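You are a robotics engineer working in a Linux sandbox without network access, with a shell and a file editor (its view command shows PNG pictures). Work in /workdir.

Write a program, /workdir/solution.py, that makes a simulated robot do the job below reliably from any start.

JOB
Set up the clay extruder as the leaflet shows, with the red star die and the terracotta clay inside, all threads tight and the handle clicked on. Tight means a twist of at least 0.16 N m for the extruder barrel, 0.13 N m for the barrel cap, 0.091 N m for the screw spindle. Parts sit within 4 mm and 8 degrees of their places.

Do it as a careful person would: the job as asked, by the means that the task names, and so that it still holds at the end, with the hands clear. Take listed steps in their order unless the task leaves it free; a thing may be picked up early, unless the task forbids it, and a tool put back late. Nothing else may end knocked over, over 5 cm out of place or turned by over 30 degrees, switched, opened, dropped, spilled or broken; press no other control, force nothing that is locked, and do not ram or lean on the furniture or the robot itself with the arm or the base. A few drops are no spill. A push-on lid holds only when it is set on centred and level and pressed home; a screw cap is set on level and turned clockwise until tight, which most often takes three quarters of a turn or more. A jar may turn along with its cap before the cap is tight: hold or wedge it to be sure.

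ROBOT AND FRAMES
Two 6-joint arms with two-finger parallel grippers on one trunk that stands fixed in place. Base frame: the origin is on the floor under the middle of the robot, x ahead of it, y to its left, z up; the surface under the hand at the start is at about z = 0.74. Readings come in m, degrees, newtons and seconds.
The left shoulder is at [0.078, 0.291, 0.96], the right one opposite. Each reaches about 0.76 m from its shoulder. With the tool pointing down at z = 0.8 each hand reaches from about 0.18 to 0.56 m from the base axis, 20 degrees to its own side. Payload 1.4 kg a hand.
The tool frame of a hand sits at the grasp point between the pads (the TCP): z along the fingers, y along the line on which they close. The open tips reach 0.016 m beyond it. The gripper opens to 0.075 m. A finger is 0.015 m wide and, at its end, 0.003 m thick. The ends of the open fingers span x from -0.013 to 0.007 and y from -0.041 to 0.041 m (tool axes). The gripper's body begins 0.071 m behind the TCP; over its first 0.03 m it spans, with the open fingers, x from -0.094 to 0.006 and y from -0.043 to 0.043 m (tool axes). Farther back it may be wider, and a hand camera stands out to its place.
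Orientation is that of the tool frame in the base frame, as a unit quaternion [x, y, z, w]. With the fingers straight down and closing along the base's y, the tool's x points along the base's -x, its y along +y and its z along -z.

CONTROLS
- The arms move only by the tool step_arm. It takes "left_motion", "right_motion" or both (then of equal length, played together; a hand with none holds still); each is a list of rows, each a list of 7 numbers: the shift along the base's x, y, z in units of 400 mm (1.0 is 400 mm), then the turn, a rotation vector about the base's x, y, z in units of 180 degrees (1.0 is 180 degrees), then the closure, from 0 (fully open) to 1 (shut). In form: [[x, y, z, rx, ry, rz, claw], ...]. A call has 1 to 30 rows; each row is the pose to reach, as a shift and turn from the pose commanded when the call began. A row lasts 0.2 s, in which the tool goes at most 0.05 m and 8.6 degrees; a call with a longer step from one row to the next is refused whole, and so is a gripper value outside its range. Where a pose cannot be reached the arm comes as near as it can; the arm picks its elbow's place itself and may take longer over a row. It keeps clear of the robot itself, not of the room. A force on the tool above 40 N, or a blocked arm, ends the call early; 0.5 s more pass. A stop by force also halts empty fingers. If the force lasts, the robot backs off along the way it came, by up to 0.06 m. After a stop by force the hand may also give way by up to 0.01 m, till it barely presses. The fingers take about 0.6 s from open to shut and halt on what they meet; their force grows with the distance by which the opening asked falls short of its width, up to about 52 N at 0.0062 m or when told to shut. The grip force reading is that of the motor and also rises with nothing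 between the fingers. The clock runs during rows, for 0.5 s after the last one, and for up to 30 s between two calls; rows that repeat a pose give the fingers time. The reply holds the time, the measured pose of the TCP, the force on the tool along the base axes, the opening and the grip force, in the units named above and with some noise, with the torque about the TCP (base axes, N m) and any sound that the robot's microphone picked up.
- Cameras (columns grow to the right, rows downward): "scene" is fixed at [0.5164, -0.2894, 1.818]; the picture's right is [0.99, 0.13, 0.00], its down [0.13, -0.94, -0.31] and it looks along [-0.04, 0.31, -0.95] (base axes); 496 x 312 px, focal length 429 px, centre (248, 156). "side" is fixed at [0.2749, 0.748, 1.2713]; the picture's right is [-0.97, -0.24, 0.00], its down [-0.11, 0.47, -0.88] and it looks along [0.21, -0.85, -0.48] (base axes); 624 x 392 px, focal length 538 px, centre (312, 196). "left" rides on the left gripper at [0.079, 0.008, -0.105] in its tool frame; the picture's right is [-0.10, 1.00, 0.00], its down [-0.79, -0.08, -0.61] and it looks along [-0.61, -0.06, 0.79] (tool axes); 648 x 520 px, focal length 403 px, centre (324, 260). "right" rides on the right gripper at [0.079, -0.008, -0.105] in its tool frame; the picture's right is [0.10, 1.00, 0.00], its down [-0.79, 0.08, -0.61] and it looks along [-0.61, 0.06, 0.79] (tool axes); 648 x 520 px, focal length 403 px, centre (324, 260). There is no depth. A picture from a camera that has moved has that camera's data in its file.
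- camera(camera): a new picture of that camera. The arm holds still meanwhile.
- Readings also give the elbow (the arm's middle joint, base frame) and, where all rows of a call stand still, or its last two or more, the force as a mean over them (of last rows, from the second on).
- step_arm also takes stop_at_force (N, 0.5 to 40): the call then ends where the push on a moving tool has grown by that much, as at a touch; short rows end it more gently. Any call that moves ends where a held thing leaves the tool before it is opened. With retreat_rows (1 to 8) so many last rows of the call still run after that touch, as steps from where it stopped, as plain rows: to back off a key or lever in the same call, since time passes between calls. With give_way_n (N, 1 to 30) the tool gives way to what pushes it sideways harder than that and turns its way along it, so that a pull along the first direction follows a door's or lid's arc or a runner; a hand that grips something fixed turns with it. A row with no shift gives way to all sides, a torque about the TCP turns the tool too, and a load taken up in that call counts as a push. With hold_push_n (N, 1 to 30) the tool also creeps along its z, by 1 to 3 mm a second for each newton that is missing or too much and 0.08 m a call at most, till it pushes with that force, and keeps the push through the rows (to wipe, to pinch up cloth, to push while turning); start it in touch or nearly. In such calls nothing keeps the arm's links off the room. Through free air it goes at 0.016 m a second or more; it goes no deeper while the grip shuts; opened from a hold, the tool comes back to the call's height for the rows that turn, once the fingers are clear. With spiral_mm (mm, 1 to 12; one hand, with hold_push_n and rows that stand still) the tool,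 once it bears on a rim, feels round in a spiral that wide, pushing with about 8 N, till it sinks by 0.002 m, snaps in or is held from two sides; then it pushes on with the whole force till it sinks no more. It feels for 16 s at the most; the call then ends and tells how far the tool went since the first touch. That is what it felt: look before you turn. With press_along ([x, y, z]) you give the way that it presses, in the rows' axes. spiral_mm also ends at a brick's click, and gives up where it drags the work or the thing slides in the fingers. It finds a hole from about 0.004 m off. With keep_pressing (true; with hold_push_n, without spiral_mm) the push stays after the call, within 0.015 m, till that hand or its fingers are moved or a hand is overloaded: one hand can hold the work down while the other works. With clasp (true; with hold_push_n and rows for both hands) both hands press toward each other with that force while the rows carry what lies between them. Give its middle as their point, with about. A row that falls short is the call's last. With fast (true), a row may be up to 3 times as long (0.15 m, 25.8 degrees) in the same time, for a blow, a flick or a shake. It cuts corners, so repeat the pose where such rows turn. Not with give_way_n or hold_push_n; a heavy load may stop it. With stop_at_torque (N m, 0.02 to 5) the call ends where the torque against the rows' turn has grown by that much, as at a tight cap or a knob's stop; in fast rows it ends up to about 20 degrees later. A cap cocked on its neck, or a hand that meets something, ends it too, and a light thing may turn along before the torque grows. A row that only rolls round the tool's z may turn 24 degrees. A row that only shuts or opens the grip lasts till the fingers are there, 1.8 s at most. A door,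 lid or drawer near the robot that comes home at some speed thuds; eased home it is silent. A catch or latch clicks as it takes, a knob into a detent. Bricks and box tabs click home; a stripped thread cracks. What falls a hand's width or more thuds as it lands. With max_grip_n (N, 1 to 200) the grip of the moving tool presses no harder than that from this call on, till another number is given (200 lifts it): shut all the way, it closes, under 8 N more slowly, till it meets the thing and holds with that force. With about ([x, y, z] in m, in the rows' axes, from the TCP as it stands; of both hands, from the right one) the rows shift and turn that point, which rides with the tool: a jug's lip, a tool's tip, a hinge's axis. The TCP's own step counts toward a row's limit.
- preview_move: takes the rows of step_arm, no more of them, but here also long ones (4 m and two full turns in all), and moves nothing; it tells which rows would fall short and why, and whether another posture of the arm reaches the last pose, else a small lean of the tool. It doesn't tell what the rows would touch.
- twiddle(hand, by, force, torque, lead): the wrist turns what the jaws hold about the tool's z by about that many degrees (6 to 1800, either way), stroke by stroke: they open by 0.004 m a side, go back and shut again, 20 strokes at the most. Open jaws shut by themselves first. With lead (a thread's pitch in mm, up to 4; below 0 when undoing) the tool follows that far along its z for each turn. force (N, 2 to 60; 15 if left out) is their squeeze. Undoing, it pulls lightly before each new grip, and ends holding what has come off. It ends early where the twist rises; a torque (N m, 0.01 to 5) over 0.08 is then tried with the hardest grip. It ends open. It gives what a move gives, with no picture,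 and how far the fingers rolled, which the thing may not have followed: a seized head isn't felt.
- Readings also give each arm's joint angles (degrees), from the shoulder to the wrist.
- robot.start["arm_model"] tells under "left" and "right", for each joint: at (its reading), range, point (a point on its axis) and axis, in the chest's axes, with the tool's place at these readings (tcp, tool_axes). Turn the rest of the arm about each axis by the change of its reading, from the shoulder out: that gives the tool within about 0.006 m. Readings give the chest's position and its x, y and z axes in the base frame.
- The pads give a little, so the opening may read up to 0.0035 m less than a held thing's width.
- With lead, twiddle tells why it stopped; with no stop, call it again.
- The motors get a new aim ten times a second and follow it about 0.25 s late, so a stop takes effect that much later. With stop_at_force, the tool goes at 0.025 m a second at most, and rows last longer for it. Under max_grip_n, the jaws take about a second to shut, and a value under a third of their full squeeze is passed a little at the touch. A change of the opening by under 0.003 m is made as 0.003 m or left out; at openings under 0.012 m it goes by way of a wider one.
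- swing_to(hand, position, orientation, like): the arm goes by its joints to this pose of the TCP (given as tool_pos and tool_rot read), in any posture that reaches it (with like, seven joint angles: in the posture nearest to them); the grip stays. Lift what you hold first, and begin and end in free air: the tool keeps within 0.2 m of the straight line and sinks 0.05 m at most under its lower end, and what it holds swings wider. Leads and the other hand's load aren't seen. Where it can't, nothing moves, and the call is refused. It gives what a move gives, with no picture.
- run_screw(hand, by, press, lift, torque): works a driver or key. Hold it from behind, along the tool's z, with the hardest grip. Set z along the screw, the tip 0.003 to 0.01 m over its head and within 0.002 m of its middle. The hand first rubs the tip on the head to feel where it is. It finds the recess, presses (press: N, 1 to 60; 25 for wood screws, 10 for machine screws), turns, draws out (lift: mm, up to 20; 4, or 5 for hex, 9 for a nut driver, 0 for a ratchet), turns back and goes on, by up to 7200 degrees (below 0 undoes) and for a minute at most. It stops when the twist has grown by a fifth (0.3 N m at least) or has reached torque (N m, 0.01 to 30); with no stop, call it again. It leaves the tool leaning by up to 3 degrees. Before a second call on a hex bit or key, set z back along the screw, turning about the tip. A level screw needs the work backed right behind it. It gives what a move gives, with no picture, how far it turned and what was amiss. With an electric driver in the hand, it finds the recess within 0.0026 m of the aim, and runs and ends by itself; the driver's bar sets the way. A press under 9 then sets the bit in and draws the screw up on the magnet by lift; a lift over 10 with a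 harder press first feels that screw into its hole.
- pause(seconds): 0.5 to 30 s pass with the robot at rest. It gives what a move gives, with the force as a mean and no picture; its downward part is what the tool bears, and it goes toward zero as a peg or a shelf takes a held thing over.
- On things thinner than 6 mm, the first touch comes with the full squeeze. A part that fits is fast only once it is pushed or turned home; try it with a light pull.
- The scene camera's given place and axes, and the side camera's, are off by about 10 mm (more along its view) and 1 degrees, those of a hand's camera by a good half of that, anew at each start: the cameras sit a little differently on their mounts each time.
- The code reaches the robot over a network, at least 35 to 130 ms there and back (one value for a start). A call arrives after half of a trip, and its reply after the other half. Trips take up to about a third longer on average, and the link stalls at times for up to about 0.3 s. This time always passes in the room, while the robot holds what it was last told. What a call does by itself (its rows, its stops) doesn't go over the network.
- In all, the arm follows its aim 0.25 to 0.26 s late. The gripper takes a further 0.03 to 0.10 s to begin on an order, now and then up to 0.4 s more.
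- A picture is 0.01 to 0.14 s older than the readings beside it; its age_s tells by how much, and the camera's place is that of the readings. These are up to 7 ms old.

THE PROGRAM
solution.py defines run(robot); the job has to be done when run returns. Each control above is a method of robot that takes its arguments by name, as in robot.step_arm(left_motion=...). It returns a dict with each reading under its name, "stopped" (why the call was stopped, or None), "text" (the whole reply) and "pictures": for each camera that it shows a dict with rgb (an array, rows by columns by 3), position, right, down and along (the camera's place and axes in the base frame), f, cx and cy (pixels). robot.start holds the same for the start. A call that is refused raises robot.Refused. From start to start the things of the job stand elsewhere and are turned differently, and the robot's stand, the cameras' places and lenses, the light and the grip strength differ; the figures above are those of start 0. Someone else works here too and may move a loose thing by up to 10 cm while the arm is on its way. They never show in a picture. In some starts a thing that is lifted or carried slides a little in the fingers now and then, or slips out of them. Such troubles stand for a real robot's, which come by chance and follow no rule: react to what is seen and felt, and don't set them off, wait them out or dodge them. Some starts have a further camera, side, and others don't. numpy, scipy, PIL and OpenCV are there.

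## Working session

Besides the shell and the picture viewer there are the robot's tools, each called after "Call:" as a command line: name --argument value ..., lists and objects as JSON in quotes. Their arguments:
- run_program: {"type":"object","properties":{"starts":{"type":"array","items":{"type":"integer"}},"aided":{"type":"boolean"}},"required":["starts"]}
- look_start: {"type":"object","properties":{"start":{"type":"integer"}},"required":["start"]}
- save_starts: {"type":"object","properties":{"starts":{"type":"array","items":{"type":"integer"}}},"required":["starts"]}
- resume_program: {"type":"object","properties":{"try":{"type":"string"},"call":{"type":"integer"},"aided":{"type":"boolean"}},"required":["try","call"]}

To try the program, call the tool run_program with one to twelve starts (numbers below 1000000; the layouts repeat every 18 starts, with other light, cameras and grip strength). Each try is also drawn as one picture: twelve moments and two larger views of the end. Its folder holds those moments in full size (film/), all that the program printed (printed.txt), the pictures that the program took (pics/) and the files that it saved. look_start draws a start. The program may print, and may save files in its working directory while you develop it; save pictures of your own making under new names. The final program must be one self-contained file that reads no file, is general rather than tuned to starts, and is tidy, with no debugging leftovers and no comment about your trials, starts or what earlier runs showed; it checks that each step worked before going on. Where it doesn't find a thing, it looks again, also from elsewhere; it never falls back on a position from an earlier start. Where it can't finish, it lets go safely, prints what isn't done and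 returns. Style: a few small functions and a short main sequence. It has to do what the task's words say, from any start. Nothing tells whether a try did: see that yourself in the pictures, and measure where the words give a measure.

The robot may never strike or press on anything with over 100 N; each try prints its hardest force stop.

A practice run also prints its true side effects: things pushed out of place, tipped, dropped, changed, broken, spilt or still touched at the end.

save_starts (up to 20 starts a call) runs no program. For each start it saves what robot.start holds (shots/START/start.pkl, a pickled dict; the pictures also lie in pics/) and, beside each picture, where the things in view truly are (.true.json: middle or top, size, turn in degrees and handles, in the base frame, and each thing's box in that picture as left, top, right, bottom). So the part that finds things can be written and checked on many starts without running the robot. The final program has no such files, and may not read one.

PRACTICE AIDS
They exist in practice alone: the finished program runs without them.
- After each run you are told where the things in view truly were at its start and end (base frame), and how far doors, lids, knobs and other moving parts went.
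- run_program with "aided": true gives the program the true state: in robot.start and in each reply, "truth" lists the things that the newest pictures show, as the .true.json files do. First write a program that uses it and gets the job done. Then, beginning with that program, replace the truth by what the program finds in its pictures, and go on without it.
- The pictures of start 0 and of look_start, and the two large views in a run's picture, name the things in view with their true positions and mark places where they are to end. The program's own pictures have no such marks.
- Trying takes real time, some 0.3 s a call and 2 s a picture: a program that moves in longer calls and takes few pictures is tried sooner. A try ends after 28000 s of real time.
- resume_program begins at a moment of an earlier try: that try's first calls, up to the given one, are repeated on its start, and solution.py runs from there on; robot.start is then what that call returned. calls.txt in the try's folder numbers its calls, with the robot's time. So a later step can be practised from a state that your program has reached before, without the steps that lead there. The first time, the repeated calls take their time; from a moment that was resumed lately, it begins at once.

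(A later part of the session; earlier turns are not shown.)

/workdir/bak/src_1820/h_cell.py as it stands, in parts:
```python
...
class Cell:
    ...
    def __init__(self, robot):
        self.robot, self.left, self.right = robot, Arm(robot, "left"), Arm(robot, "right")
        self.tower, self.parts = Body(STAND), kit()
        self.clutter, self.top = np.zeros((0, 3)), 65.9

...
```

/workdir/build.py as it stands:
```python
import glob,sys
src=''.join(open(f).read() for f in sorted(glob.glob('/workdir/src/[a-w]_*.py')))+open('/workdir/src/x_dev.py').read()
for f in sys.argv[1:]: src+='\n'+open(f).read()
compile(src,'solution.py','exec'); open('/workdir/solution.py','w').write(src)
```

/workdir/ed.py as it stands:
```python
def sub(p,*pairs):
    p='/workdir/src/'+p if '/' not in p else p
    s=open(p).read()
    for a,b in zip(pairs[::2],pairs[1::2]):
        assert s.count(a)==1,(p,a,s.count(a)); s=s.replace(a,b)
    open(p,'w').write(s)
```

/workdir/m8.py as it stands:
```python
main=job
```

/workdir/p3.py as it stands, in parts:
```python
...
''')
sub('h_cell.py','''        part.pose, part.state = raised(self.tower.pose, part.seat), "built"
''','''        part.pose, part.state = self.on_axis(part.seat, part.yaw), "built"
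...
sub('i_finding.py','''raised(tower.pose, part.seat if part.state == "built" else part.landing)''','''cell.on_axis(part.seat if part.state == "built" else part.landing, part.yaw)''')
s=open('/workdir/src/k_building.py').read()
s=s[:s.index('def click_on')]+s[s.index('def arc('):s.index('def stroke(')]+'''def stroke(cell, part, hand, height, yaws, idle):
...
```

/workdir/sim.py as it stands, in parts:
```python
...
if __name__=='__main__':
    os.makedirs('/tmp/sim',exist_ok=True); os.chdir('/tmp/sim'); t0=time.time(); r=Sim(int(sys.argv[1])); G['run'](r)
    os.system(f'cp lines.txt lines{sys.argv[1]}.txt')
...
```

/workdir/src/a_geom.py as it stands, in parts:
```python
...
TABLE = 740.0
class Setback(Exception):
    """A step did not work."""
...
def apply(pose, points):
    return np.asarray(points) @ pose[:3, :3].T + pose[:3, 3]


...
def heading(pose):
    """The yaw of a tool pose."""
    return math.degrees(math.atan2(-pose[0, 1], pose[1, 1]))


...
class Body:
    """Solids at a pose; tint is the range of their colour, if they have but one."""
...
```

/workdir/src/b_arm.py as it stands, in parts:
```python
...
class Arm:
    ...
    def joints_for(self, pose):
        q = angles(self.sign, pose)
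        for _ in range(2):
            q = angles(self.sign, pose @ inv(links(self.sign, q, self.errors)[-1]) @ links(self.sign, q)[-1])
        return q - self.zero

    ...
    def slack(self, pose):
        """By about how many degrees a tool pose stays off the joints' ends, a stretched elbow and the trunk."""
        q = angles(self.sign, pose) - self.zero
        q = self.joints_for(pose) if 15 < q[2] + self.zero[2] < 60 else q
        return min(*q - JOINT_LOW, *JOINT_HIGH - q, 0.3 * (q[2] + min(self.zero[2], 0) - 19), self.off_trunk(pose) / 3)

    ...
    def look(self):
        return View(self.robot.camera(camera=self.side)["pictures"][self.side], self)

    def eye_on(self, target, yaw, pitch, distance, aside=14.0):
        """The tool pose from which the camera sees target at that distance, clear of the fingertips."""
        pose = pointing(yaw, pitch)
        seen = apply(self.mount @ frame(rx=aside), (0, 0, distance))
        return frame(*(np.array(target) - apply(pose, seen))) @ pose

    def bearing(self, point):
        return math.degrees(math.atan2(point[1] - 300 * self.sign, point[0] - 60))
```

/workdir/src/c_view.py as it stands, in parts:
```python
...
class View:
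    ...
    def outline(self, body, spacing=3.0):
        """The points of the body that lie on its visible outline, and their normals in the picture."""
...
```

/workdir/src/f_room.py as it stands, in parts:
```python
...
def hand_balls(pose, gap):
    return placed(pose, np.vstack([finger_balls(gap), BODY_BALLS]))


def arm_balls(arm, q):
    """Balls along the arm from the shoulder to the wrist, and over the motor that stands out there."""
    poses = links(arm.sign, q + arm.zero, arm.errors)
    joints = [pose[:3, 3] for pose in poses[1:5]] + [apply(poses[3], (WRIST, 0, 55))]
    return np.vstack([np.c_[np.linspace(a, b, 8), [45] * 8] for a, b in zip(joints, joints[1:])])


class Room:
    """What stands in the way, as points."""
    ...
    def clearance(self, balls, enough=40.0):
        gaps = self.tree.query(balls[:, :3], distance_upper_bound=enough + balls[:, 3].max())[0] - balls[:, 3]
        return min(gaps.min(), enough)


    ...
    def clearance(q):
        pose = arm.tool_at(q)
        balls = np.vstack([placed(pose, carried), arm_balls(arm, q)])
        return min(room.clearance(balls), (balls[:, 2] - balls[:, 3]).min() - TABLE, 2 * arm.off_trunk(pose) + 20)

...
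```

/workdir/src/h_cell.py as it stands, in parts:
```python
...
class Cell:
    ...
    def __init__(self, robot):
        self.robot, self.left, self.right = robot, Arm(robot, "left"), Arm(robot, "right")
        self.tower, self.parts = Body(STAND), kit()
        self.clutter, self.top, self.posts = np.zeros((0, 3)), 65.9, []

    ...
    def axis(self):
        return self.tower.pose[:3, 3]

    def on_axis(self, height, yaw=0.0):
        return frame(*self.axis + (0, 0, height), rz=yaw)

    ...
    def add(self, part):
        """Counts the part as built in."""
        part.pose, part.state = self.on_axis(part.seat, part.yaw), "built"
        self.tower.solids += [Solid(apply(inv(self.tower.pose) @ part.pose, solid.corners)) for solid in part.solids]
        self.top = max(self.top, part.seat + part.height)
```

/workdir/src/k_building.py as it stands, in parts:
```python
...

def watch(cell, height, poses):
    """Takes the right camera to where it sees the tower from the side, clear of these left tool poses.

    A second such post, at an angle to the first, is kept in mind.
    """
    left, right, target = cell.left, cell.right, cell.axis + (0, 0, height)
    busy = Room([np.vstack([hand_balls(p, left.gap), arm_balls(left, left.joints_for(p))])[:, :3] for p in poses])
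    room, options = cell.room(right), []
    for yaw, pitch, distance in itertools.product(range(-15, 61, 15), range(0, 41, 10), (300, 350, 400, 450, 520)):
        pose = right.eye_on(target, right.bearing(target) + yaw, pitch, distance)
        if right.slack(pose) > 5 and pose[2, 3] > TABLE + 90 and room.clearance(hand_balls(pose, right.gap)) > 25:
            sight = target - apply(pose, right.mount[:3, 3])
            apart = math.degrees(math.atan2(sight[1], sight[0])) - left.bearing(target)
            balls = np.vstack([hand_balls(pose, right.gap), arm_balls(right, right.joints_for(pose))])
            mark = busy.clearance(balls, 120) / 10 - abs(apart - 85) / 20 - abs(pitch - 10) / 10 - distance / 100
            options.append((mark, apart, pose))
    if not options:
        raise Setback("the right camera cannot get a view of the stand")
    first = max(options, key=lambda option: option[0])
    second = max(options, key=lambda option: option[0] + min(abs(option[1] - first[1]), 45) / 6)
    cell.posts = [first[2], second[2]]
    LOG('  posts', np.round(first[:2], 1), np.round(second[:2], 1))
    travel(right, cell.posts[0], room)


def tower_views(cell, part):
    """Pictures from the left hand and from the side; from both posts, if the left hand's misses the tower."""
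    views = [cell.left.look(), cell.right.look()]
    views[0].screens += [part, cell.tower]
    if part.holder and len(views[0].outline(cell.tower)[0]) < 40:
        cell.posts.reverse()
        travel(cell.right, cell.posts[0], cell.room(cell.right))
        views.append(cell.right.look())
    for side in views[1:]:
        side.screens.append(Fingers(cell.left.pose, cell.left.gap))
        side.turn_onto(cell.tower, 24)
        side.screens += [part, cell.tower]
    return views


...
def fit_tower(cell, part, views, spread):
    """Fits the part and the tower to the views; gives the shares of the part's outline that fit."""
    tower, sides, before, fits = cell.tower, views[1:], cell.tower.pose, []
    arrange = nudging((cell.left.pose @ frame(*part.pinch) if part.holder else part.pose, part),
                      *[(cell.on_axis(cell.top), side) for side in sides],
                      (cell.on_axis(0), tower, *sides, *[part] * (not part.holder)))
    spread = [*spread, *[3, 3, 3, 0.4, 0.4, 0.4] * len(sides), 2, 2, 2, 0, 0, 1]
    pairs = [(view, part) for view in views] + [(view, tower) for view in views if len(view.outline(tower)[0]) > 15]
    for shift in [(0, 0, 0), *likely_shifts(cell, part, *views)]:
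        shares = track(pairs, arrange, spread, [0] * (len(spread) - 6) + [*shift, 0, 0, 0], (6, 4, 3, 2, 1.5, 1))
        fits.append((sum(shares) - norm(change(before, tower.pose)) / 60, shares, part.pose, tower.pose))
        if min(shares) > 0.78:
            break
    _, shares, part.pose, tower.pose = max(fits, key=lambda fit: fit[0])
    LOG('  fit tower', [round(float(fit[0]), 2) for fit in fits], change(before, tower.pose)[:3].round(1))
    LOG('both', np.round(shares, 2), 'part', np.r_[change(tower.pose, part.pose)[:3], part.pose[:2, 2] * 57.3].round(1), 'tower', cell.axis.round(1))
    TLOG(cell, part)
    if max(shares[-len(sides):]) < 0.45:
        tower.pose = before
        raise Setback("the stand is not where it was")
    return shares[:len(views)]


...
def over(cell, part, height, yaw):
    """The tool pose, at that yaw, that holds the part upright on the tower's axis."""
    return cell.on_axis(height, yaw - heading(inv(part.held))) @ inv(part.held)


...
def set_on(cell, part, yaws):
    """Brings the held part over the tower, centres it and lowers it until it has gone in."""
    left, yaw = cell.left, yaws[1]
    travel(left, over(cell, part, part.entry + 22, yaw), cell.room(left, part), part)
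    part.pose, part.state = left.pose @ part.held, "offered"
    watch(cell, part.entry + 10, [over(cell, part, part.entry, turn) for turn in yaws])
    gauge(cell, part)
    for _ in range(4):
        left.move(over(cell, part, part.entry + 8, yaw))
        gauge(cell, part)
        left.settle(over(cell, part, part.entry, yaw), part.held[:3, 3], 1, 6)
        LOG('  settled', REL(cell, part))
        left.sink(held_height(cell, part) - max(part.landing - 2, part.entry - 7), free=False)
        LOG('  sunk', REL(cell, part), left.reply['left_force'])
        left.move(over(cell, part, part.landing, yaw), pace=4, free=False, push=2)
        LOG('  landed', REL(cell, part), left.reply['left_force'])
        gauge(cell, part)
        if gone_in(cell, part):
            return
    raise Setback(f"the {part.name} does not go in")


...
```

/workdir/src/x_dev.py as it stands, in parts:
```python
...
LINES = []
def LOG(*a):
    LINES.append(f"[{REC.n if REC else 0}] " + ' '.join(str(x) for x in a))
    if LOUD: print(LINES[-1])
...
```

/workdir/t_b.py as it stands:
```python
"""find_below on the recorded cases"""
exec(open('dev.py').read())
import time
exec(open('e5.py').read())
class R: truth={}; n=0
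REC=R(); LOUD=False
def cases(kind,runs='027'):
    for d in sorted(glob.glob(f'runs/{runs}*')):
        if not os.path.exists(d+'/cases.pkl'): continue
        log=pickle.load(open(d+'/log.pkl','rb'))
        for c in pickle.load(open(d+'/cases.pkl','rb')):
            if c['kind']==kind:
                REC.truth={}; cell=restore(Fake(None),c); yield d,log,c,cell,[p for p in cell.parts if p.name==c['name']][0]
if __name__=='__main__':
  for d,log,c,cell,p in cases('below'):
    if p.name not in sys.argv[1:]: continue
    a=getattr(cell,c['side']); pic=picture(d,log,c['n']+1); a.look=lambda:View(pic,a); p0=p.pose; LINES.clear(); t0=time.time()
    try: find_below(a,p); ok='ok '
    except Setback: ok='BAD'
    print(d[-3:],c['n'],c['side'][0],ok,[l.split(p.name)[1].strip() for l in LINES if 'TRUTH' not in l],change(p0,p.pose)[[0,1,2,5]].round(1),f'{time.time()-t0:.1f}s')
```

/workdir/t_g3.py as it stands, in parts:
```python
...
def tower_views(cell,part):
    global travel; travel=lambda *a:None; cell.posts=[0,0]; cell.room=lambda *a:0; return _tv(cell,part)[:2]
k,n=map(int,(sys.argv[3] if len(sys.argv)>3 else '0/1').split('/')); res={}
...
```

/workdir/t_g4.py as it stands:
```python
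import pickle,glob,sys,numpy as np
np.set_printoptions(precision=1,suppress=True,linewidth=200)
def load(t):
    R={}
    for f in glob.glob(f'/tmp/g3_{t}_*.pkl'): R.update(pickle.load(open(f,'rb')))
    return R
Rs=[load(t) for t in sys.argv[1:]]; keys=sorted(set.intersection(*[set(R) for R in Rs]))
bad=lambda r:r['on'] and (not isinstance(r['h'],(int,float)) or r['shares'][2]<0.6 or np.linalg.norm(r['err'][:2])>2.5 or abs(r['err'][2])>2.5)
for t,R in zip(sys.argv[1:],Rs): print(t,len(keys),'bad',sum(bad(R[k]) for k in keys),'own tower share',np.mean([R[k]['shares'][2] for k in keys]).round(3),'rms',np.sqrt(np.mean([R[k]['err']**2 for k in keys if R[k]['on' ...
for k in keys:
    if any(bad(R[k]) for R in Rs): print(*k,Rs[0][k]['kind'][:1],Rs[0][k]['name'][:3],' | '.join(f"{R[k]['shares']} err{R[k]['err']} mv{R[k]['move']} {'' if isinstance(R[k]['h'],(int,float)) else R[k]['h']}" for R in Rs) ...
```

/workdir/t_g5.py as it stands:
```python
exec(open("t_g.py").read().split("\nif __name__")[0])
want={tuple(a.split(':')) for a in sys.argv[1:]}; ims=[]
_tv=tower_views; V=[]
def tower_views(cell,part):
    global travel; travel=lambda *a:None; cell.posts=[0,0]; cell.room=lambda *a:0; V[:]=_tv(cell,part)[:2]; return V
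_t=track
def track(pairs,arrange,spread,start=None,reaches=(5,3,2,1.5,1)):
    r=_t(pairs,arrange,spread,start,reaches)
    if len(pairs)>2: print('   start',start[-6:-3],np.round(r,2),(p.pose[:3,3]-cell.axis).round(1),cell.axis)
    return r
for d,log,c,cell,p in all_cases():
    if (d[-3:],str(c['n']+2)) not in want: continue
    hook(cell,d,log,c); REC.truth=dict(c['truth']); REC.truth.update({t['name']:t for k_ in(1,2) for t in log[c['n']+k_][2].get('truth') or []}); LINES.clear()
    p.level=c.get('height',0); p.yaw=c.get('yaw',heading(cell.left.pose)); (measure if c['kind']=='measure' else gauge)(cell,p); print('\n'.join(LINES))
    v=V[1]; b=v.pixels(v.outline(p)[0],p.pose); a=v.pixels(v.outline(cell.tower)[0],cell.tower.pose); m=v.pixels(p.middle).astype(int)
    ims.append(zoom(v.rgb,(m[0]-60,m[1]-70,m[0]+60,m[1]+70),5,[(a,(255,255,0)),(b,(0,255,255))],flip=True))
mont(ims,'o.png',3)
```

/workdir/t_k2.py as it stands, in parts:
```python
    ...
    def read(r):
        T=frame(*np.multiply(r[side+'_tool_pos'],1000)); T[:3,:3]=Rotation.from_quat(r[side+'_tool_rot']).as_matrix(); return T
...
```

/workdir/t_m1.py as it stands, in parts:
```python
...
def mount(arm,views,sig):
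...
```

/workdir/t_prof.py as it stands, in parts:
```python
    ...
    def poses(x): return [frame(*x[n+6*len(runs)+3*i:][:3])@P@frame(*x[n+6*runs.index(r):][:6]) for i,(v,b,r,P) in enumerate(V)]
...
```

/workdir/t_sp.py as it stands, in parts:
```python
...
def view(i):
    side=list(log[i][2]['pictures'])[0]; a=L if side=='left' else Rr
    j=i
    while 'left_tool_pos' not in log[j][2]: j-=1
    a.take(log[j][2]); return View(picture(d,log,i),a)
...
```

View /workdir/o.png

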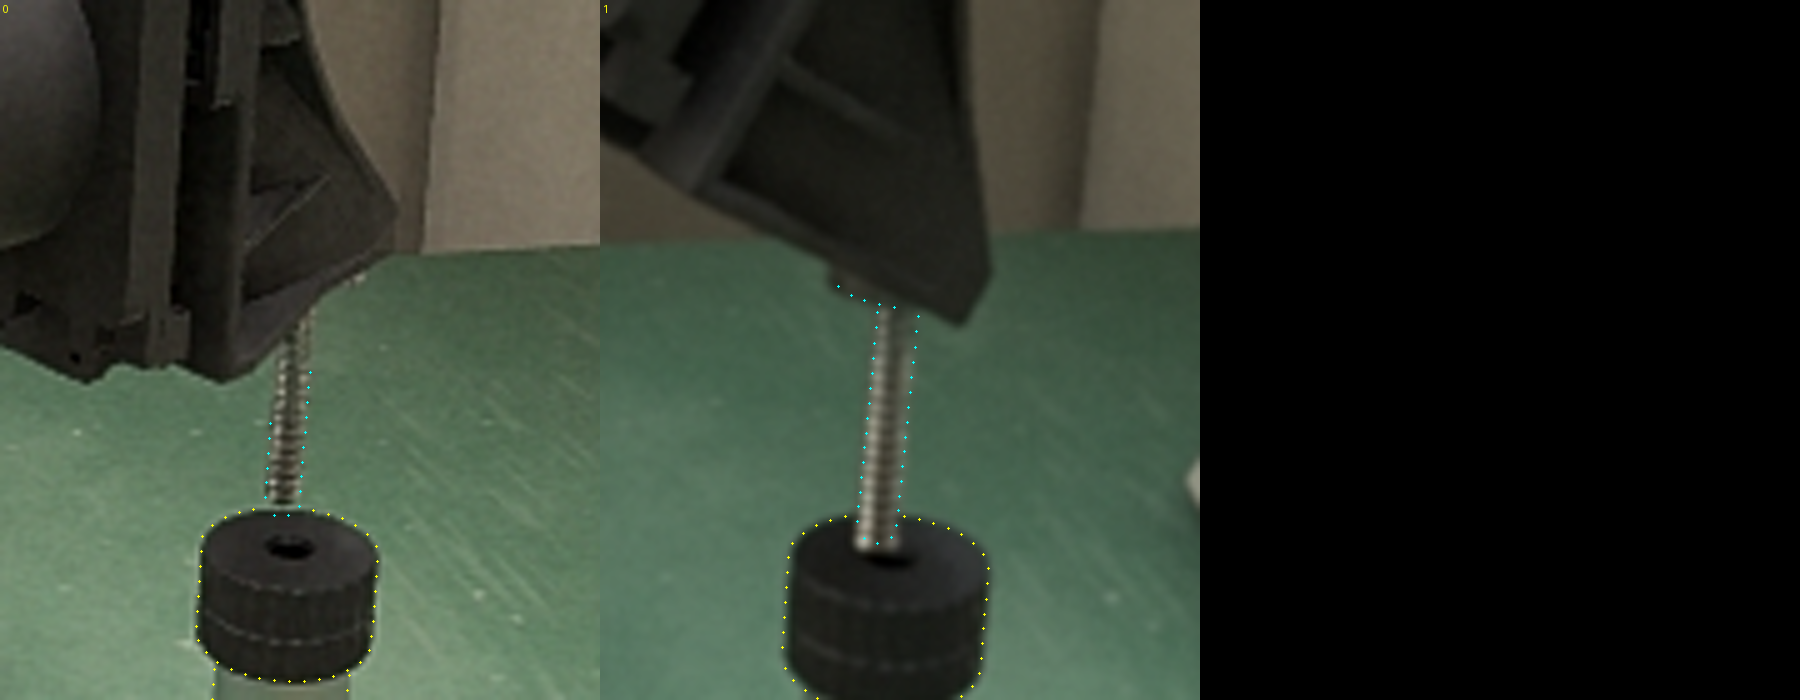

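```bash
cd /workdir; python3 - <<'E'
from ed import sub
sub('k_building.py','* len(sides), 2, 2, 2, 0, 0, 1]','* len(sides), 3, 3, 4, 0, 0, 1]')
E
export OMP_NUM_THREADS=1; (timeout 570 python3 t_g3.py '02[78]' n3 0/2 & timeout 570 python3 t_g3.py '02[78]' n3 1/2; wait); python3 t_g4.py n2 n3 | awk 'NR<3 || !/ 0\.0, .*\| .*1, / '
```

```text
n2 404 bad 23 own tower share 0.869 rms [0.67, 0.6, 0.88] t 1.76
n3 404 bad 8 own tower share 0.91 rms [0.68, 0.5, 0.83] t 2.48
108 130 m bar [0.9, 0.98, 0.13, 0.79] err[-1.  -0.7  0.9] mv[-0.2  1.6  1.2]  | [0.88, 0.98, 1, 0.77] err[-1.1 -0.7  0.7] mv[-0.2  1.5  1.4] 
108 625 g spi [0.75, 0.84, 0.59, 0.93] err[ 2.6  1.9 -0.5] mv[ 2.  -1.   0.1]  | [0.73, 0.83, 0.94, 0.93] err[ 3.8  4.  -0.8] mv[ 0.9 -3.1  0.5] 
109 672 g han [0.4, 0.46, 0.82, 0.95] err[-0.3 -1.9  2.8] mv[ 0.2 -0.1 -1.6]  | [0.38, 0.52, 0.81, 0.95] err[-0.4 -1.8  2.7] mv[ 0.2 -0.1 -1.6] 
110 250 g pis [0.75, 0.07, 0.89, 0.96] err[-0.5 -0.8 -0.9] mv[ 0.3 -1.2 -0.9]  | [0.84, 0.2, 0.88, 0.94] err[-2.  -0.4  3. ] mv[ 0.6 -1.3 -4.7] 
113 240 m bar [0.88, 0.81, 0.13, 0.78] err[ 0.3 -0.4  0.9] mv[ 0.2 -2.2 -0.7]  | [0.95, 0.81, 1, 0.78] err[ 0.1 -0.6  0.8] mv[ 0.3 -2.1 -0.5] 
117 435 g spi [0.84, 0.72, 0.98, 0.85] err[2.1 0.6 2.5] mv[ 3.8  1.7 -0.2]  | [0.85, 0.56, 0.74, 0.88] err[ 1.  -0.2  4.3] mv[ 7.4  2.8 -1.6] 
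117 438 g spi [0.74, 0.86, 0.8, 0.85] err[ 0.7 -0.2  3. ] mv[ 1.2  0.9 -0.4]  | [0.8, 0.87, 0.89, 0.85] err[1.4 0.2 2.3] mv[-0.2  0.4 -0. ] 
119 204 m bar [0.84, 0.91, 0.13, 0.82] err[-0.7 -0.5 -0.1] mv[-0.4 -0.2 -1.2]  | [0.89, 0.87, 1, 0.8] err[-0.9 -0.7 -0.3] mv[-0.2  0.1 -0.9] 
122 250 g cla [0.95, 0.07, 0.86, 0.95] err[-3.   1.4  0.9] mv[ 0.9 -0.8 -0.3]  | [0.97, 0.07, 0.86, 0.96] err[-3.   1.4  0.9] mv[ 0.9 -0.8 -0.4] 
122 289 g pis [0.87, 0.0, 0.92, 0.86] err[-2.9  0.7 -1.4] mv[ 0.3 -1.1  0.3]  | [0.87, 0.0, 0.92, 0.86] err[-2.9  0.8 -1.4] mv[ 0.3 -1.2  0.3] 
122 469 g spi [0.83, 0.85, 0.58, 0.93] err[ 0.9  7.7 -4.2] mv[-2.3 -6.5  4.6]  | [0.84, 0.85, 1, 0.93] err[-0.3  1.1  0.2] mv[-1.1  0.1  0.1] 
```

```bash
cd /workdir; export OMP_NUM_THREADS=1; python3 build.py e5.py m8.py; grep -h "SETBACK" runs/02[78]*/lines.txt | sed 's/^\[[0-9]*\] //' | cut -c1-70 | sort | uniq -c | sort -rn; (timeout 570 python3 sim.py 2 2>&1 | tail -5 &  sleep 2; mkdir -p /tmp/sim2; sed 's#/tmp/sim#/tmp/sim2#g' sim.py > /tmp/sim_b.py; timeout 560 python3 /tmp/sim_b.py 16 2>&1 | tail -5; wait); grep -h "posts\|PICK" /tmp/sim/lines2.txt /tmp/sim2/lines16.txt | cut -c1-100 | uniq -f1
```

```text
     35 SETBACK the piston is not to be seen
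     16 SETBACK the handle is not to be seen
     13 SETBACK there is no way to take the spindle
     13 SETBACK left hand out of reach, approached as far as the arm can: row 
      9 SETBACK the left arm cannot reach that far
      5 SETBACK the piston is not in its place
      4 SETBACK the spindle is not to be seen
      3 SETBACK the spindle is not where it was
      3 SETBACK the handle is not in its place
      2 SETBACK there is no way to take the cap
      2 SETBACK the die is not where it was
      2 SETBACK the barrel is not in the hand
      1 SETBACK there is no way to take the piston
      1 SETBACK the spindle is not in the hand
      1 SETBACK the spindle is not in its place
      1 SETBACK the right arm was stopped: stopped in row 7 (right hand): the 
      1 SETBACK the right arm was stopped: stopped in row 4 (right hand): the 
      1 SETBACK the left arm was stopped: stopped in row 5 (left hand): the he
      1 SETBACK the left arm was stopped: out of reach
      1 SETBACK the handle is not where it was
      1 SETBACK the fingers missed the handle
      1 SETBACK the fingers missed the barrel
      1 SETBACK the cap is not where it was
The extruder is set up.
layout 2 calls 405 pics 128 sim 958 real 204 [('die', 0, 0, 62), ('bar', 0, 0, 57), ('cla', 0, 0, 75), ('pis', 0, 0, 125), ('cap', 0, 0, 142), ('spi', 0, 0, 148), ('han', 0, 0, 216)]
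Setback: the spindle is not to be made out in the hand
Setback: the spindle is not to be made out in the hand
Setback: the spindle is not to be made out in the hand
The extruder is set up.
layout 16 calls 608 pics 227 sim 1453 real 335 [('die', 0, 0, 62), ('bar', 0, 0, 57), ('cla', 0, 0, 75), ('pis', 0, 0, 125), ('cap', 0, 0, 142), ('spi', 0, 0, 148), ('han', 0, 0, 216)]
[58] PICK die left 0.96 25 Hold(x=0, z=9.5, width=25.6, twist=0) 43 t 42.4
[66]   posts [ 5.5 75.1] [ 3.  44.8]
[80]   posts [ 5.5 75.1] [ 2.9 44.8]
[83] PICK barrel left 0.71 130 Hold(x=0, z=56, width=30, twist=35) 56 t 105.5
[99] PICK barrel left 0.95 55 Hold(x=0, z=56, width=30, twist=35) 47 t 135.4
[107]   posts [ 5.  75.1] [ 4.8 89.8]
[122]   posts [ 4.8 89.8] [ 1.3 45.1]
[200] PICK clay left 0.99 25 Hold(x=0, z=39, width=20, twist=20) 37 t 333.9
[209]   posts [ 5.  74.8] [ 2.6 44.8]
[223]   posts [ 5.  74.8] [ 2.5 44.8]
[226] PICK piston left 0.6 50 Hold(x=0, z=17.5, width=21.4, twist=0) 38 t 369.4
[235]   posts [ 5.  74.8] [ 2.5 44.8]
[252] PICK cap right 0.64 45 Hold(x=0, z=12, width=38.8, twist=0) 56 t 408.3
[268] PICK cap left 0.99 25 Hold(x=0, z=12, width=38.8, twist=0) 56 t 411.1
[277]   posts [ 4.5 74.8] [ 2.5 44.8]
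[292]   posts [ 4.  74.8] [ 3.2 59.8]
[374] PICK spindle left 0.48 90 Hold(x=0, z=59, width=26, twist=20) 43 t 644.8
[383]   posts [ 4.  74.8] [ 2.5 59.8]
[494] PICK handle left 0.98 25 Hold(x=0, z=17, width=22, twist=50) 39 t 898.7
[503]   posts [ 3.2 59.8] [ 3.2 59.8]
[516]   posts [ 3.2 59.7] [ 3.2 59.7]
[58] PICK die left 0.99 25 Hold(x=0, z=9.5, width=25.6, twist=0) 43 t 44.2
[66]   posts [ 6.9 85.2] [  4.5 114.7]
[80]   posts [ 7.  85.2] [  4.5 114.8]
[83] PICK barrel left 0.99 90 Hold(x=0, z=56, width=30, twist=35) 47 t 105.5
[99] PICK barrel left 0.94 60 Hold(x=0, z=56, width=30, twist=35) 47 t 135.2
[107]   posts [ 5.5 84.8] [  4.5 114.8]
[124]   posts [ 5.5 84.8] [  3.5 114.5]
[202] PICK clay left 0.99 25 Hold(x=0, z=39, width=20, twist=20) 37 t 334.1
[211]   posts [ 6.  84.8] [ 4.  54.8]
[225]   posts [ 6.  84.7] [ 4.  54.7]
[228] PICK piston right 1.0 30 Hold(x=0, z=17.5, width=21.4, twist=0) 38 t 369.2
[244] PICK piston left 0.99 25 Hold(x=0, z=17.5, width=21.4, twist=0) 38 t 372.8
[253]   posts [ 6.1 84.7] [ 4.  54.7]
[267]   posts [ 6.1 84.8] [ 4.  54.8]
[270] PICK cap right 0.95 45 Hold(x=0, z=12, width=38.8, twist=0) 56 t 431.4
[286] PICK cap left 0.99 25 Hold(x=0, z=12, width=38.8, twist=0) 56 t 435.0
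[295]   posts [ 6.  84.7] [ 4.  54.7]
[310]   posts [ 5.5 84.7] [ 4.7 69.7]
[392] PICK spindle left 0.51 90 Hold(x=0, z=59, width=26, twist=20) 52 t 667.5
[401]   posts [ 5.1 84.8] [ 4.7 69.8]
[440] PICK spindle left 0.51 90 Hold(x=0, z=59, width=26, twist=20) 52 t 737.6
[448]   posts [ 5.  84.8] [ 4.5 69.8]
[485] PICK spindle left 0.52 90 Hold(x=0, z=59, width=26, twist=20) 52 t 810.3
[493]   posts [ 5.  84.8] [ 4.5 69.8]
[530] PICK spindle left 0.5 90 Hold(x=0, z=59, width=26, twist=20) 52 t 884.4
[538]   posts [ 5.  84.8] [ 4.5 69.8]
[575] PICK spindle left 0.51 90 Hold(x=0, z=59, width=26, twist=20) 52 t 958.1
[583]   posts [ 5.  84.8] [ 4.5 69.8]
[620] PICK spindle left 0.51 90 Hold(x=0, z=59, width=26, twist=20) 52 t 1031.0
[628]   posts [ 5.  84.8] [ 4.5 69.8]
[665] PICK spindle left 0.96 -90 Hold(x=0, z=59, width=26, twist=20) 43 t 1105.1
[680] PICK spindle left 0.93 60 Hold(x=0, z=59, width=26, twist=20) 43 t 1141.6
[688]   posts [ 5.  84.5] [ 4.3 99.5]
[704]   posts [ 4.5 84.5] [ 3.8 99.5]
[798] PICK handle left 0.94 30 Hold(x=0, z=17, width=22, twist=50) 39 t 1394.7
[807]   posts [ 5.5 84.5] [ 3.5 54.5]
[820]   posts [ 5.5 84.4] [ 3.5 54.4]
```

```bash
cd /workdir; python3 - <<'E'
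from ed import sub
sub('k_building.py','''            sight = target - apply(pose, right.mount[:3, 3])
            apart = math.degrees(math.atan2(sight[1], sight[0])) - left.bearing(target)
            balls = np.vstack([hand_balls(pose, right.gap), arm_balls(right, right.joints_for(pose))])
            mark = busy.clearance(balls, 120) / 10 - abs(apart - 85) / 20 - abs(pitch - 10) / 10 - distance / 100
            options.append((mark, apart, pose))
''','''            sight = (target - apply(pose, right.mount[:3, 3])) / distance
            apart = math.degrees(math.atan2(sight[1], sight[0])) - left.bearing(target)
            clear = busy.clearance(np.vstack([hand_balls(pose, right.gap), arm_balls(right, right.joints_for(pose))]), 120)
            mark = clear / 10 - abs(apart - 85) / 20 - abs(pitch - 10) / 10 - distance / 100
            options += [(mark, sight, pose)] * bool(clear > 35)
''','''option[0] + min(abs(option[1] - first[1]), 45) / 6)''','''option[0] + 15 * min(norm(option[1] - first[1]), 0.7))''',
'''LOG('  posts', np.round(first[:2], 1), np.round(second[:2], 1))''','''LOG('  posts', len(options), round(first[0], 1), first[1], round(second[0], 1), second[1], round(57 * norm(first[1] - second[1])))''')
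E
cat > t_w.py <<'E'
exec(open('t_b.py').read().split("if __name__")[0])
travel=lambda *a:None; seen=set()
for d,log,c,cell,p in cases('gauge','02[78]'):
    if p.name not in('spindle','barrel','handle') or (tuple((cell.axis[:2]/50).round()),p.name) in seen: continue
    seen.add((tuple((cell.axis[:2]/50).round()),p.name)); LINES.clear(); cell.left.gap=p.width; h=heading(cell.left.pose)
    watch(cell,p.entry+10,[over(cell,p,p.entry,t) for t in (h,h-70*bool(p.thread))]); print(cell.axis[:2].round(),p.name,LINES[-1],[(q[:3,3].round()) for q in cell.posts])
E
OMP_NUM_THREADS=1 python3 t_w.py
```

```text
[510.  39.] barrel [0]   posts 27 5.5 [ 0.46  0.66 -0.59] 3.7 [ 0.08  0.89 -0.45] 27 [array([ 375., -153., 1026.]), array([ 493., -139.,  937.])]
[510.  38.] spindle [0]   posts 12 4.5 [ 0.52  0.73 -0.45] 4.3 [ 0.31  0.84 -0.45] 13 [array([ 380., -143., 1059.]), array([ 432., -171., 1059.])]
[512.  39.] handle [0]   posts 13 5.5 [ 0.52  0.73 -0.45] 3.5 [ 0.81  0.37 -0.45] 26 [array([ 408., -106., 1100.]), array([ 308.,  -53., 1122.])]
[553.  38.] barrel [0]   posts 24 5.4 [ 0.31  0.75 -0.59] 3.5 [ 0.72  0.54 -0.44] 27 [array([ 472., -155., 1011.]), array([ 325., -133.,  993.])]
[554.  39.] spindle [0]   posts 12 4.7 [ 0.55  0.71 -0.44] 4.5 [ 0.35  0.83 -0.44] 13 [array([ 406., -150., 1069.]), array([ 460., -182., 1069.])]
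[554.  39.] handle [0]   posts 10 5.2 [ 0.55  0.71 -0.44] 3.2 [ 0.83  0.34 -0.44] 27 [array([ 434., -115., 1110.]), array([ 331.,  -51., 1132.])]
[514. 251.] barrel [0]   posts 17 4.8 [ 0.11  0.89 -0.44] 0.6 [ 0.64  0.5  -0.59] 38 [array([481.,  28., 961.]), array([ 280.,   73., 1068.])]
[509. 251.] spindle [0]   posts 7 4.0 [ 0.33  0.84 -0.44] 2.5 [ 0.54  0.72 -0.44] 13 [array([ 404.,    2., 1080.]), array([ 305.,  -13., 1111.])]
[508. 253.] handle [0]   posts 5 3.7 [ 0.54  0.72 -0.44] 3.3 [ 0.33  0.84 -0.44] 13 [array([ 369.,   75., 1122.]), array([ 381.,  -55., 1174.])]
[507. 155.] barrel [0]   posts 25 5.3 [ 0.36  0.72 -0.59] 4.2 [-0.06  0.9  -0.44] 27 [array([ 399.,  -66., 1030.]), array([519., -35., 940.])]
[507. 157.] spindle [0]   posts 14 4.8 [ 0.4   0.8  -0.44] 4.1 [ 0.53  0.61 -0.59] 16 [array([ 403.,  -54., 1061.]), array([ 345.,  -30., 1129.])]
[507. 157.] handle [0]   posts 12 5.3 [ 0.4   0.8  -0.44] 3.3 [ 0.75  0.5  -0.44] 26 [array([ 423.,  -14., 1102.]), array([ 311.,   27., 1124.])]
[463. 292.] barrel [0]   posts 14 4.8 [ 0.03  0.89 -0.45] 3.5 [ 0.42  0.69 -0.59] 27 [array([449.,  65., 969.]), array([ 303.,   45., 1078.])]
[462. 293.] spindle [0]   posts 6 4.0 [ 0.26  0.86 -0.45] 2.5 [ 0.47  0.76 -0.45] 13 [array([ 377.,   34., 1090.]), array([ 280.,   12., 1121.])]
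[459. 298.] handle [0]   posts 1 2.5 [ 0.47  0.76 -0.45] 2.5 [ 0.47  0.76 -0.45] 0 [array([ 279.,   15., 1184.]), array([ 279.,   15., 1184.])]
[520.  87.] barrel [0]   posts 30 5.4 [ 0.42  0.68 -0.59] 4.1 [ 0.03  0.89 -0.45] 27 [array([ 389., -115., 1034.]), array([508., -98., 944.])]
[558. 107.] barrel [0]   posts 28 5.1 [ 0.44  0.67 -0.6 ] 4.4 [ 0.06  0.89 -0.45] 27 [array([ 421.,  -97., 1035.]), array([543., -82., 945.])]
[560. 106.] spindle [0]   posts 13 4.6 [ 0.29  0.85 -0.45] 0.3 [ 0.8   0.4  -0.45] 39 [array([ 482., -115., 1064.]), array([ 308.,  -15., 1086.])]
[560. 110.] handle [0]   posts 14 5.1 [ 0.49  0.75 -0.45] 3.0 [ 0.8   0.4  -0.45] 26 [array([ 454.,  -47., 1106.]), array([ 350.,    7., 1129.])]
```

```bash
cd /workdir; python3 - <<'E'
from ed import sub
s=open('src/k_building.py').read()
a=s.index('def watch'); b=s.index('    for side in views[1:]:')
s=s[:a]+'''def watch(cell, poses, unlike=None):
    """Takes the right camera to where it sees the tower from the side, clear of these left tool poses.

    With unlike, a view, it goes where it sees the tower at a good angle to that view.
    """
    left, right, target = cell.left, cell.right, cell.axis + (0, 0, 0.8 * cell.top + 25)
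    busy = Room([np.vstack([hand_balls(p, left.gap), arm_balls(left, left.joints_for(p))])[:, :3] for p in poses])
    room, options = cell.room(right), []
    for yaw, pitch, distance in itertools.product(range(-15, 61, 15), range(0, 41, 10), (300, 350, 400, 450, 520)):
        pose = right.eye_on(target, right.bearing(target) + yaw, pitch, distance)
        if right.slack(pose) > 5 and pose[2, 3] > TABLE + 90 and room.clearance(hand_balls(pose, right.gap)) > 25:
            sight = target - apply(pose, right.mount[:3, 3])
            apart = math.degrees(math.atan2(sight[1], sight[0])) - left.bearing(target)
            clear = busy.clearance(np.vstack([hand_balls(pose, right.gap), arm_balls(right, right.joints_for(pose))]), 120)
            mark = clear / 10 - abs(apart - 85) / 20 - abs(pitch - 10) / 10 - distance / 100
            if unlike:
                before = target - unlike.pose[:3, 3]
                mark += 15 * min(norm(sight / distance - before / norm(before)), 0.7)
            options += [(mark, pose)] * bool(clear > 35)
    if not options:
        raise Setback("the right camera cannot get a view of the stand")
    LOG('  post', len(options), max(options, key=lambda option: option[0])[1][:3, 3].round())
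    travel(right, max(options, key=lambda option: option[0])[1], room)


def tower_views(cell, part):
    """Pictures from the left hand and from the side; from two sides, if the left hand's misses the tower."""
    views, post = [cell.left.look(), cell.right.look()], cell.right.pose
    views[0].screens += [part, cell.tower]
    if part.holder and len(views[0].outline(cell.tower)[0]) < 40:
        watch(cell, [cell.left.pose], views[1])
        views.append(cell.right.look())
        travel(cell.right, post, cell.room(cell.right))
'''+s[b:]
s=s.replace('watch(cell, part.entry + 10, ','watch(cell, ')
open('src/k_building.py','w').write(s)
sub('h_cell.py',"self.clutter, self.top, self.posts = np.zeros((0, 3)), 65.9, []","self.clutter, self.top = np.zeros((0, 3)), 65.9")
for f in ('./t_g3.py','./t_g5.py'): sub(f,"global travel; travel=lambda *a:None;","global travel,watch; travel=watch=lambda *a:None;")
E
cat > t_w.py <<'E'
exec(open('t_b.py').read().split("if __name__")[0])
G=[]; travel=lambda a,p,r:G.append(p); seen=set()
for d,log,c,cell,p in cases('gauge','02[78]'):
    if p.name not in('spindle','barrel','handle') or (tuple((cell.axis[:2]/50).round()),p.name) in seen: continue
    seen.add((tuple((cell.axis[:2]/50).round()),p.name)); LINES.clear(); cell.left.gap=p.width; h=heading(cell.left.pose); G.clear()
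    watch(cell,[over(cell,p,p.entry,t) for t in (h,h-70*bool(p.thread))]); v=Body([],G[0]@cell.right.mount); watch(cell,[cell.left.pose],v)
    S=[cell.on_axis(p.entry)[:3,3]-(g@cell.right.mount)[:3,3] for g in G]; D=[norm(s) for s in S]
    print(cell.axis[:2].round(),p.name,LINES,np.round(D),(S[0]/D[0]).round(2),round(57*norm(S[0]/D[0]-S[1]/D[1])))
E
OMP_NUM_THREADS=1 python3 t_w.py
```

```text
[510.  39.] barrel ['[0]   post 28 [ 375. -153. 1035.]', '[0]   post 28 [ 493. -139.  946.]'] [461. 359.] [ 0.45  0.64 -0.62] 26
[510.  38.] spindle ['[0]   post 17 [ 375. -154. 1108.]', '[0]   post 17 [ 493. -139. 1019.]'] [445. 347.] [ 0.47  0.66 -0.58] 27
[512.  39.] handle ['[0]   post 17 [ 408. -106. 1069.]', '[0]   post 17 [ 308.  -53. 1091.]'] [341. 391.] [ 0.53  0.75 -0.4 ] 27
[553.  38.] barrel ['[0]   post 25 [ 472. -155. 1019.]', '[0]   post 25 [ 325. -133. 1002.]'] [411. 459.] [ 0.3   0.73 -0.62] 27
[554.  39.] spindle ['[0]   post 15 [ 406. -150. 1052.]', '[0]   post 15 [ 460. -182. 1052.]'] [397. 397.] [ 0.56  0.71 -0.42] 13
[554.  39.] handle ['[0]   post 15 [ 434. -115. 1080.]', '[0]   post 15 [ 331.  -51. 1102.]'] [341. 391.] [ 0.57  0.73 -0.39] 27
[514. 251.] barrel ['[0]   post 17 [ 421.   32. 1036.]', '[0]   post 17 [481.  28. 969.]'] [461. 409.] [ 0.29  0.73 -0.61] 15
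[509. 251.] spindle ['[0]   post 9 [ 472.  -17. 1062.]', '[0]   post 9 [ 305.  -13. 1093.]'] [447. 517.] [ 0.11  0.9  -0.42] 27
[508. 253.] handle ['[0]   post 9 [ 420.   45. 1092.]', '[0]   post 9 [ 293.   89. 1113.]'] [392. 441.] [ 0.34  0.86 -0.39] 27
[507. 155.] barrel ['[0]   post 22 [ 399.  -66. 1039.]', '[0]   post 22 [519. -35. 948.]'] [461. 359.] [ 0.35  0.71 -0.62] 26
[507. 157.] spindle ['[0]   post 15 [ 403.  -54. 1043.]', '[0]   post 15 [ 461.  -74. 1043.]'] [397. 397.] [ 0.4   0.81 -0.43] 13
[507. 157.] handle ['[0]   post 14 [ 423.  -14. 1072.]', '[0]   post 14 [ 311.   27. 1094.]'] [341. 391.] [ 0.41  0.82 -0.39] 27
[463. 292.] barrel ['[0]   post 13 [449.  65. 978.]', '[0]   post 13 [ 303.   45. 1086.]'] [409. 531.] [ 0.03  0.88 -0.48] 26
[462. 293.] spindle ['[0]   post 6 [ 377.   34. 1072.]', '[0]   post 6 [ 280.   12. 1103.]'] [447. 517.] [ 0.26  0.86 -0.43] 13
[459. 298.] handle ['[0]   post 5 [ 376.   38. 1122.]', '[0]   post 5 [ 335.  107. 1100.]'] [441. 391.] [ 0.26  0.88 -0.41] 14
[520.  87.] barrel ['[0]   post 28 [ 389. -115. 1042.]', '[0]   post 28 [508. -98. 953.]'] [461. 359.] [ 0.41  0.67 -0.62] 26
[558. 107.] barrel ['[0]   post 27 [ 421.  -97. 1044.]', '[0]   post 27 [543. -82. 953.]'] [461. 359.] [ 0.43  0.65 -0.62] 26
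[560. 106.] spindle ['[0]   post 18 [ 423.  -97. 1114.]', '[0]   post 18 [ 482. -115. 1046.]'] [445. 397.] [ 0.45  0.68 -0.58] 16
[560. 110.] handle ['[0]   post 17 [ 498.  -69. 1076.]', '[0]   post 17 [ 350.    7. 1098.]'] [341. 391.] [ 0.29  0.87 -0.4 ] 40
```

```bash
cd /workdir; cat > t_w2.py <<'E'
exec(open('t_b.py').read().split("if __name__")[0])
seen=set()
for d,log,c,cell,p in cases('gauge','02[78]'):
    if p.name not in('spindle',) or (tuple((cell.axis[:2]/50).round()),p.name) in seen: continue
    seen.add((tuple((cell.axis[:2]/50).round()),p.name))
    if cell.axis[1]<120: continue
    left,right=cell.left,cell.right; target=cell.axis+(0,0,.8*cell.top+25); print(cell.axis.round(),round(heading(left.pose)))
    busy=Room([np.vstack([hand_balls(left.pose,26),arm_balls(left,left.joints)])[:,:3]])
    for pitch in range(-10,61,10):
        row=[]
        for yaw in range(-30,76,15):
            best=''
            for dist in (300,350,400,450,520):
                pose=right.eye_on(target,right.bearing(target)+yaw,pitch,dist)
                if right.slack(pose)>5 and pose[2,3]>TABLE+90:
                    cl=busy.clearance(np.vstack([hand_balls(pose,75),arm_balls(right,right.joints_for(pose))]),120)
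                    best=best or f'{dist}:{cl:.0f}' if cl>35 else best
            row.append(f'{best:>8}')
        print(pitch,*row)
E
OMP_NUM_THREADS=1 python3 t_w2.py
```

```text
[509. 251. 739.] 29
-10                                                                        
0                                                                        
10                                                                        
20                                                                        
30                                                                        
40            450:67   400:52   350:60  450:120                           
50                     400:58   300:46   300:56                           
60            400:55   350:35   300:55   300:73   300:93                  
[507. 157. 741.] 17
-10                                                                        
0                                                                        
10                                                                        
20                                                                        
30            450:68   350:42   350:55                                    
40                     350:40   350:79   300:50                           
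50            400:44   350:60   300:54   300:74   300:98                  
60                     300:39   300:72   300:90  300:114                  
[462. 293. 740.] 34
-10                                                                        
0                                                                        
10                                                                        
20                                                                        
30                                                                        
40            400:55   400:64   350:58                                    
50            350:47   350:55   300:50   300:72                           
60            350:56   350:64   300:56   300:95                           
```

```bash
cd /workdir; python3 - <<'E'
from ed import sub
sub('k_building.py','range(0, 41, 10)','range(0, 51, 10)','mark = clear / 10 - abs','mark = min(clear, 90) / 10 - abs','mark += 15 * min(','mark += 22 * min(',
'arm_balls(right, right.joints_for(pose))]), 120)','arm_balls(right, right.joints_for(pose))]), 90)','min(clear, 90) / 10','clear / 10')
E
OMP_NUM_THREADS=1 python3 t_w.py
```

```text
[510.  39.] barrel ['[0]   post 45 [ 398. -121. 1005.]', '[0]   post 45 [ 495. -109.  899.]'] [411. 306.] [ 0.45  0.64 -0.62] 31
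[510.  38.] spindle ['[0]   post 32 [ 398. -121. 1078.]', '[0]   post 32 [ 495. -110.  972.]'] [395. 298.] [ 0.47  0.67 -0.58] 33
[512.  39.] handle ['[0]   post 33 [ 393.  -59. 1098.]', '[0]   post 33 [ 496. -109. 1022.]'] [338. 295.] [ 0.64  0.53 -0.55] 44
[553.  38.] barrel ['[0]   post 44 [ 425. -128. 1019.]', '[0]   post 44 [ 529. -128.  908.]'] [411. 306.] [ 0.48  0.62 -0.62] 31
[554.  39.] spindle ['[0]   post 32 [ 426. -127. 1091.]', '[0]   post 32 [ 530. -127.  980.]'] [395. 298.] [ 0.5   0.65 -0.58] 33
[554.  39.] handle ['[0]   post 31 [ 461.  -79. 1058.]', '[0]   post 31 [ 354.  -41. 1044.]'] [292. 345.] [ 0.57  0.73 -0.38] 30
[514. 251.] barrel ['[0]   post 31 [ 421.   32. 1036.]', '[0]   post 31 [315. 104. 928.]'] [461. 406.] [ 0.29  0.73 -0.61] 32
[509. 251.] spindle ['[0]   post 21 [ 420.   44. 1040.]', '[0]   post 21 [479.  54. 985.]'] [397. 348.] [ 0.34  0.84 -0.42] 17
[508. 253.] handle ['[0]   post 27 [ 485.  103. 1023.]', '[0]   post 27 [ 328.  117. 1092.]'] [295. 392.] [ 0.11  0.97 -0.21] 43
[507. 155.] barrel ['[0]   post 41 [ 417.  -30. 1009.]', '[0]   post 41 [516.  -5. 900.]'] [411. 306.] [ 0.35  0.7  -0.62] 31
[507. 157.] spindle ['[0]   post 30 [ 417.  -29. 1082.]', '[0]   post 30 [516.  -4. 972.]'] [395. 298.] [ 0.36  0.73 -0.58] 33
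[507. 157.] handle ['[0]   post 31 [ 442.   27. 1050.]', '[0]   post 31 [ 333.   42. 1037.]'] [292. 345.] [ 0.41  0.83 -0.38] 30
[463. 292.] barrel ['[0]   post 27 [449.  65. 978.]', '[0]   post 27 [275. 127. 936.]'] [409. 406.] [ 0.03  0.88 -0.48] 41
[462. 293.] spindle ['[0]   post 20 [ 390.   77. 1050.]', '[0]   post 20 [ 274.  127. 1008.]'] [397. 398.] [ 0.26  0.86 -0.43] 29
[459. 298.] handle ['[0]   post 22 [ 408.  151. 1030.]', '[0]   post 22 [ 307.  164. 1044.]'] [295. 345.] [ 0.28  0.94 -0.22] 29
[520.  87.] barrel ['[0]   post 48 [ 410.  -81. 1013.]', '[0]   post 48 [508. -69. 905.]'] [411. 306.] [ 0.41  0.66 -0.62] 31
[558. 107.] barrel ['[0]   post 48 [ 443.  -63. 1014.]', '[0]   post 48 [545. -54. 904.]'] [411. 306.] [ 0.43  0.65 -0.62] 31
[560. 106.] spindle ['[0]   post 38 [ 423.  -97. 1114.]', '[0]   post 38 [546. -54. 974.]'] [445. 298.] [ 0.45  0.68 -0.58] 33
[560. 110.] handle ['[0]   post 35 [ 498.  -69. 1076.]', '[0]   post 35 [ 390.   27. 1076.]'] [341. 341.] [ 0.29  0.87 -0.4 ] 40
```

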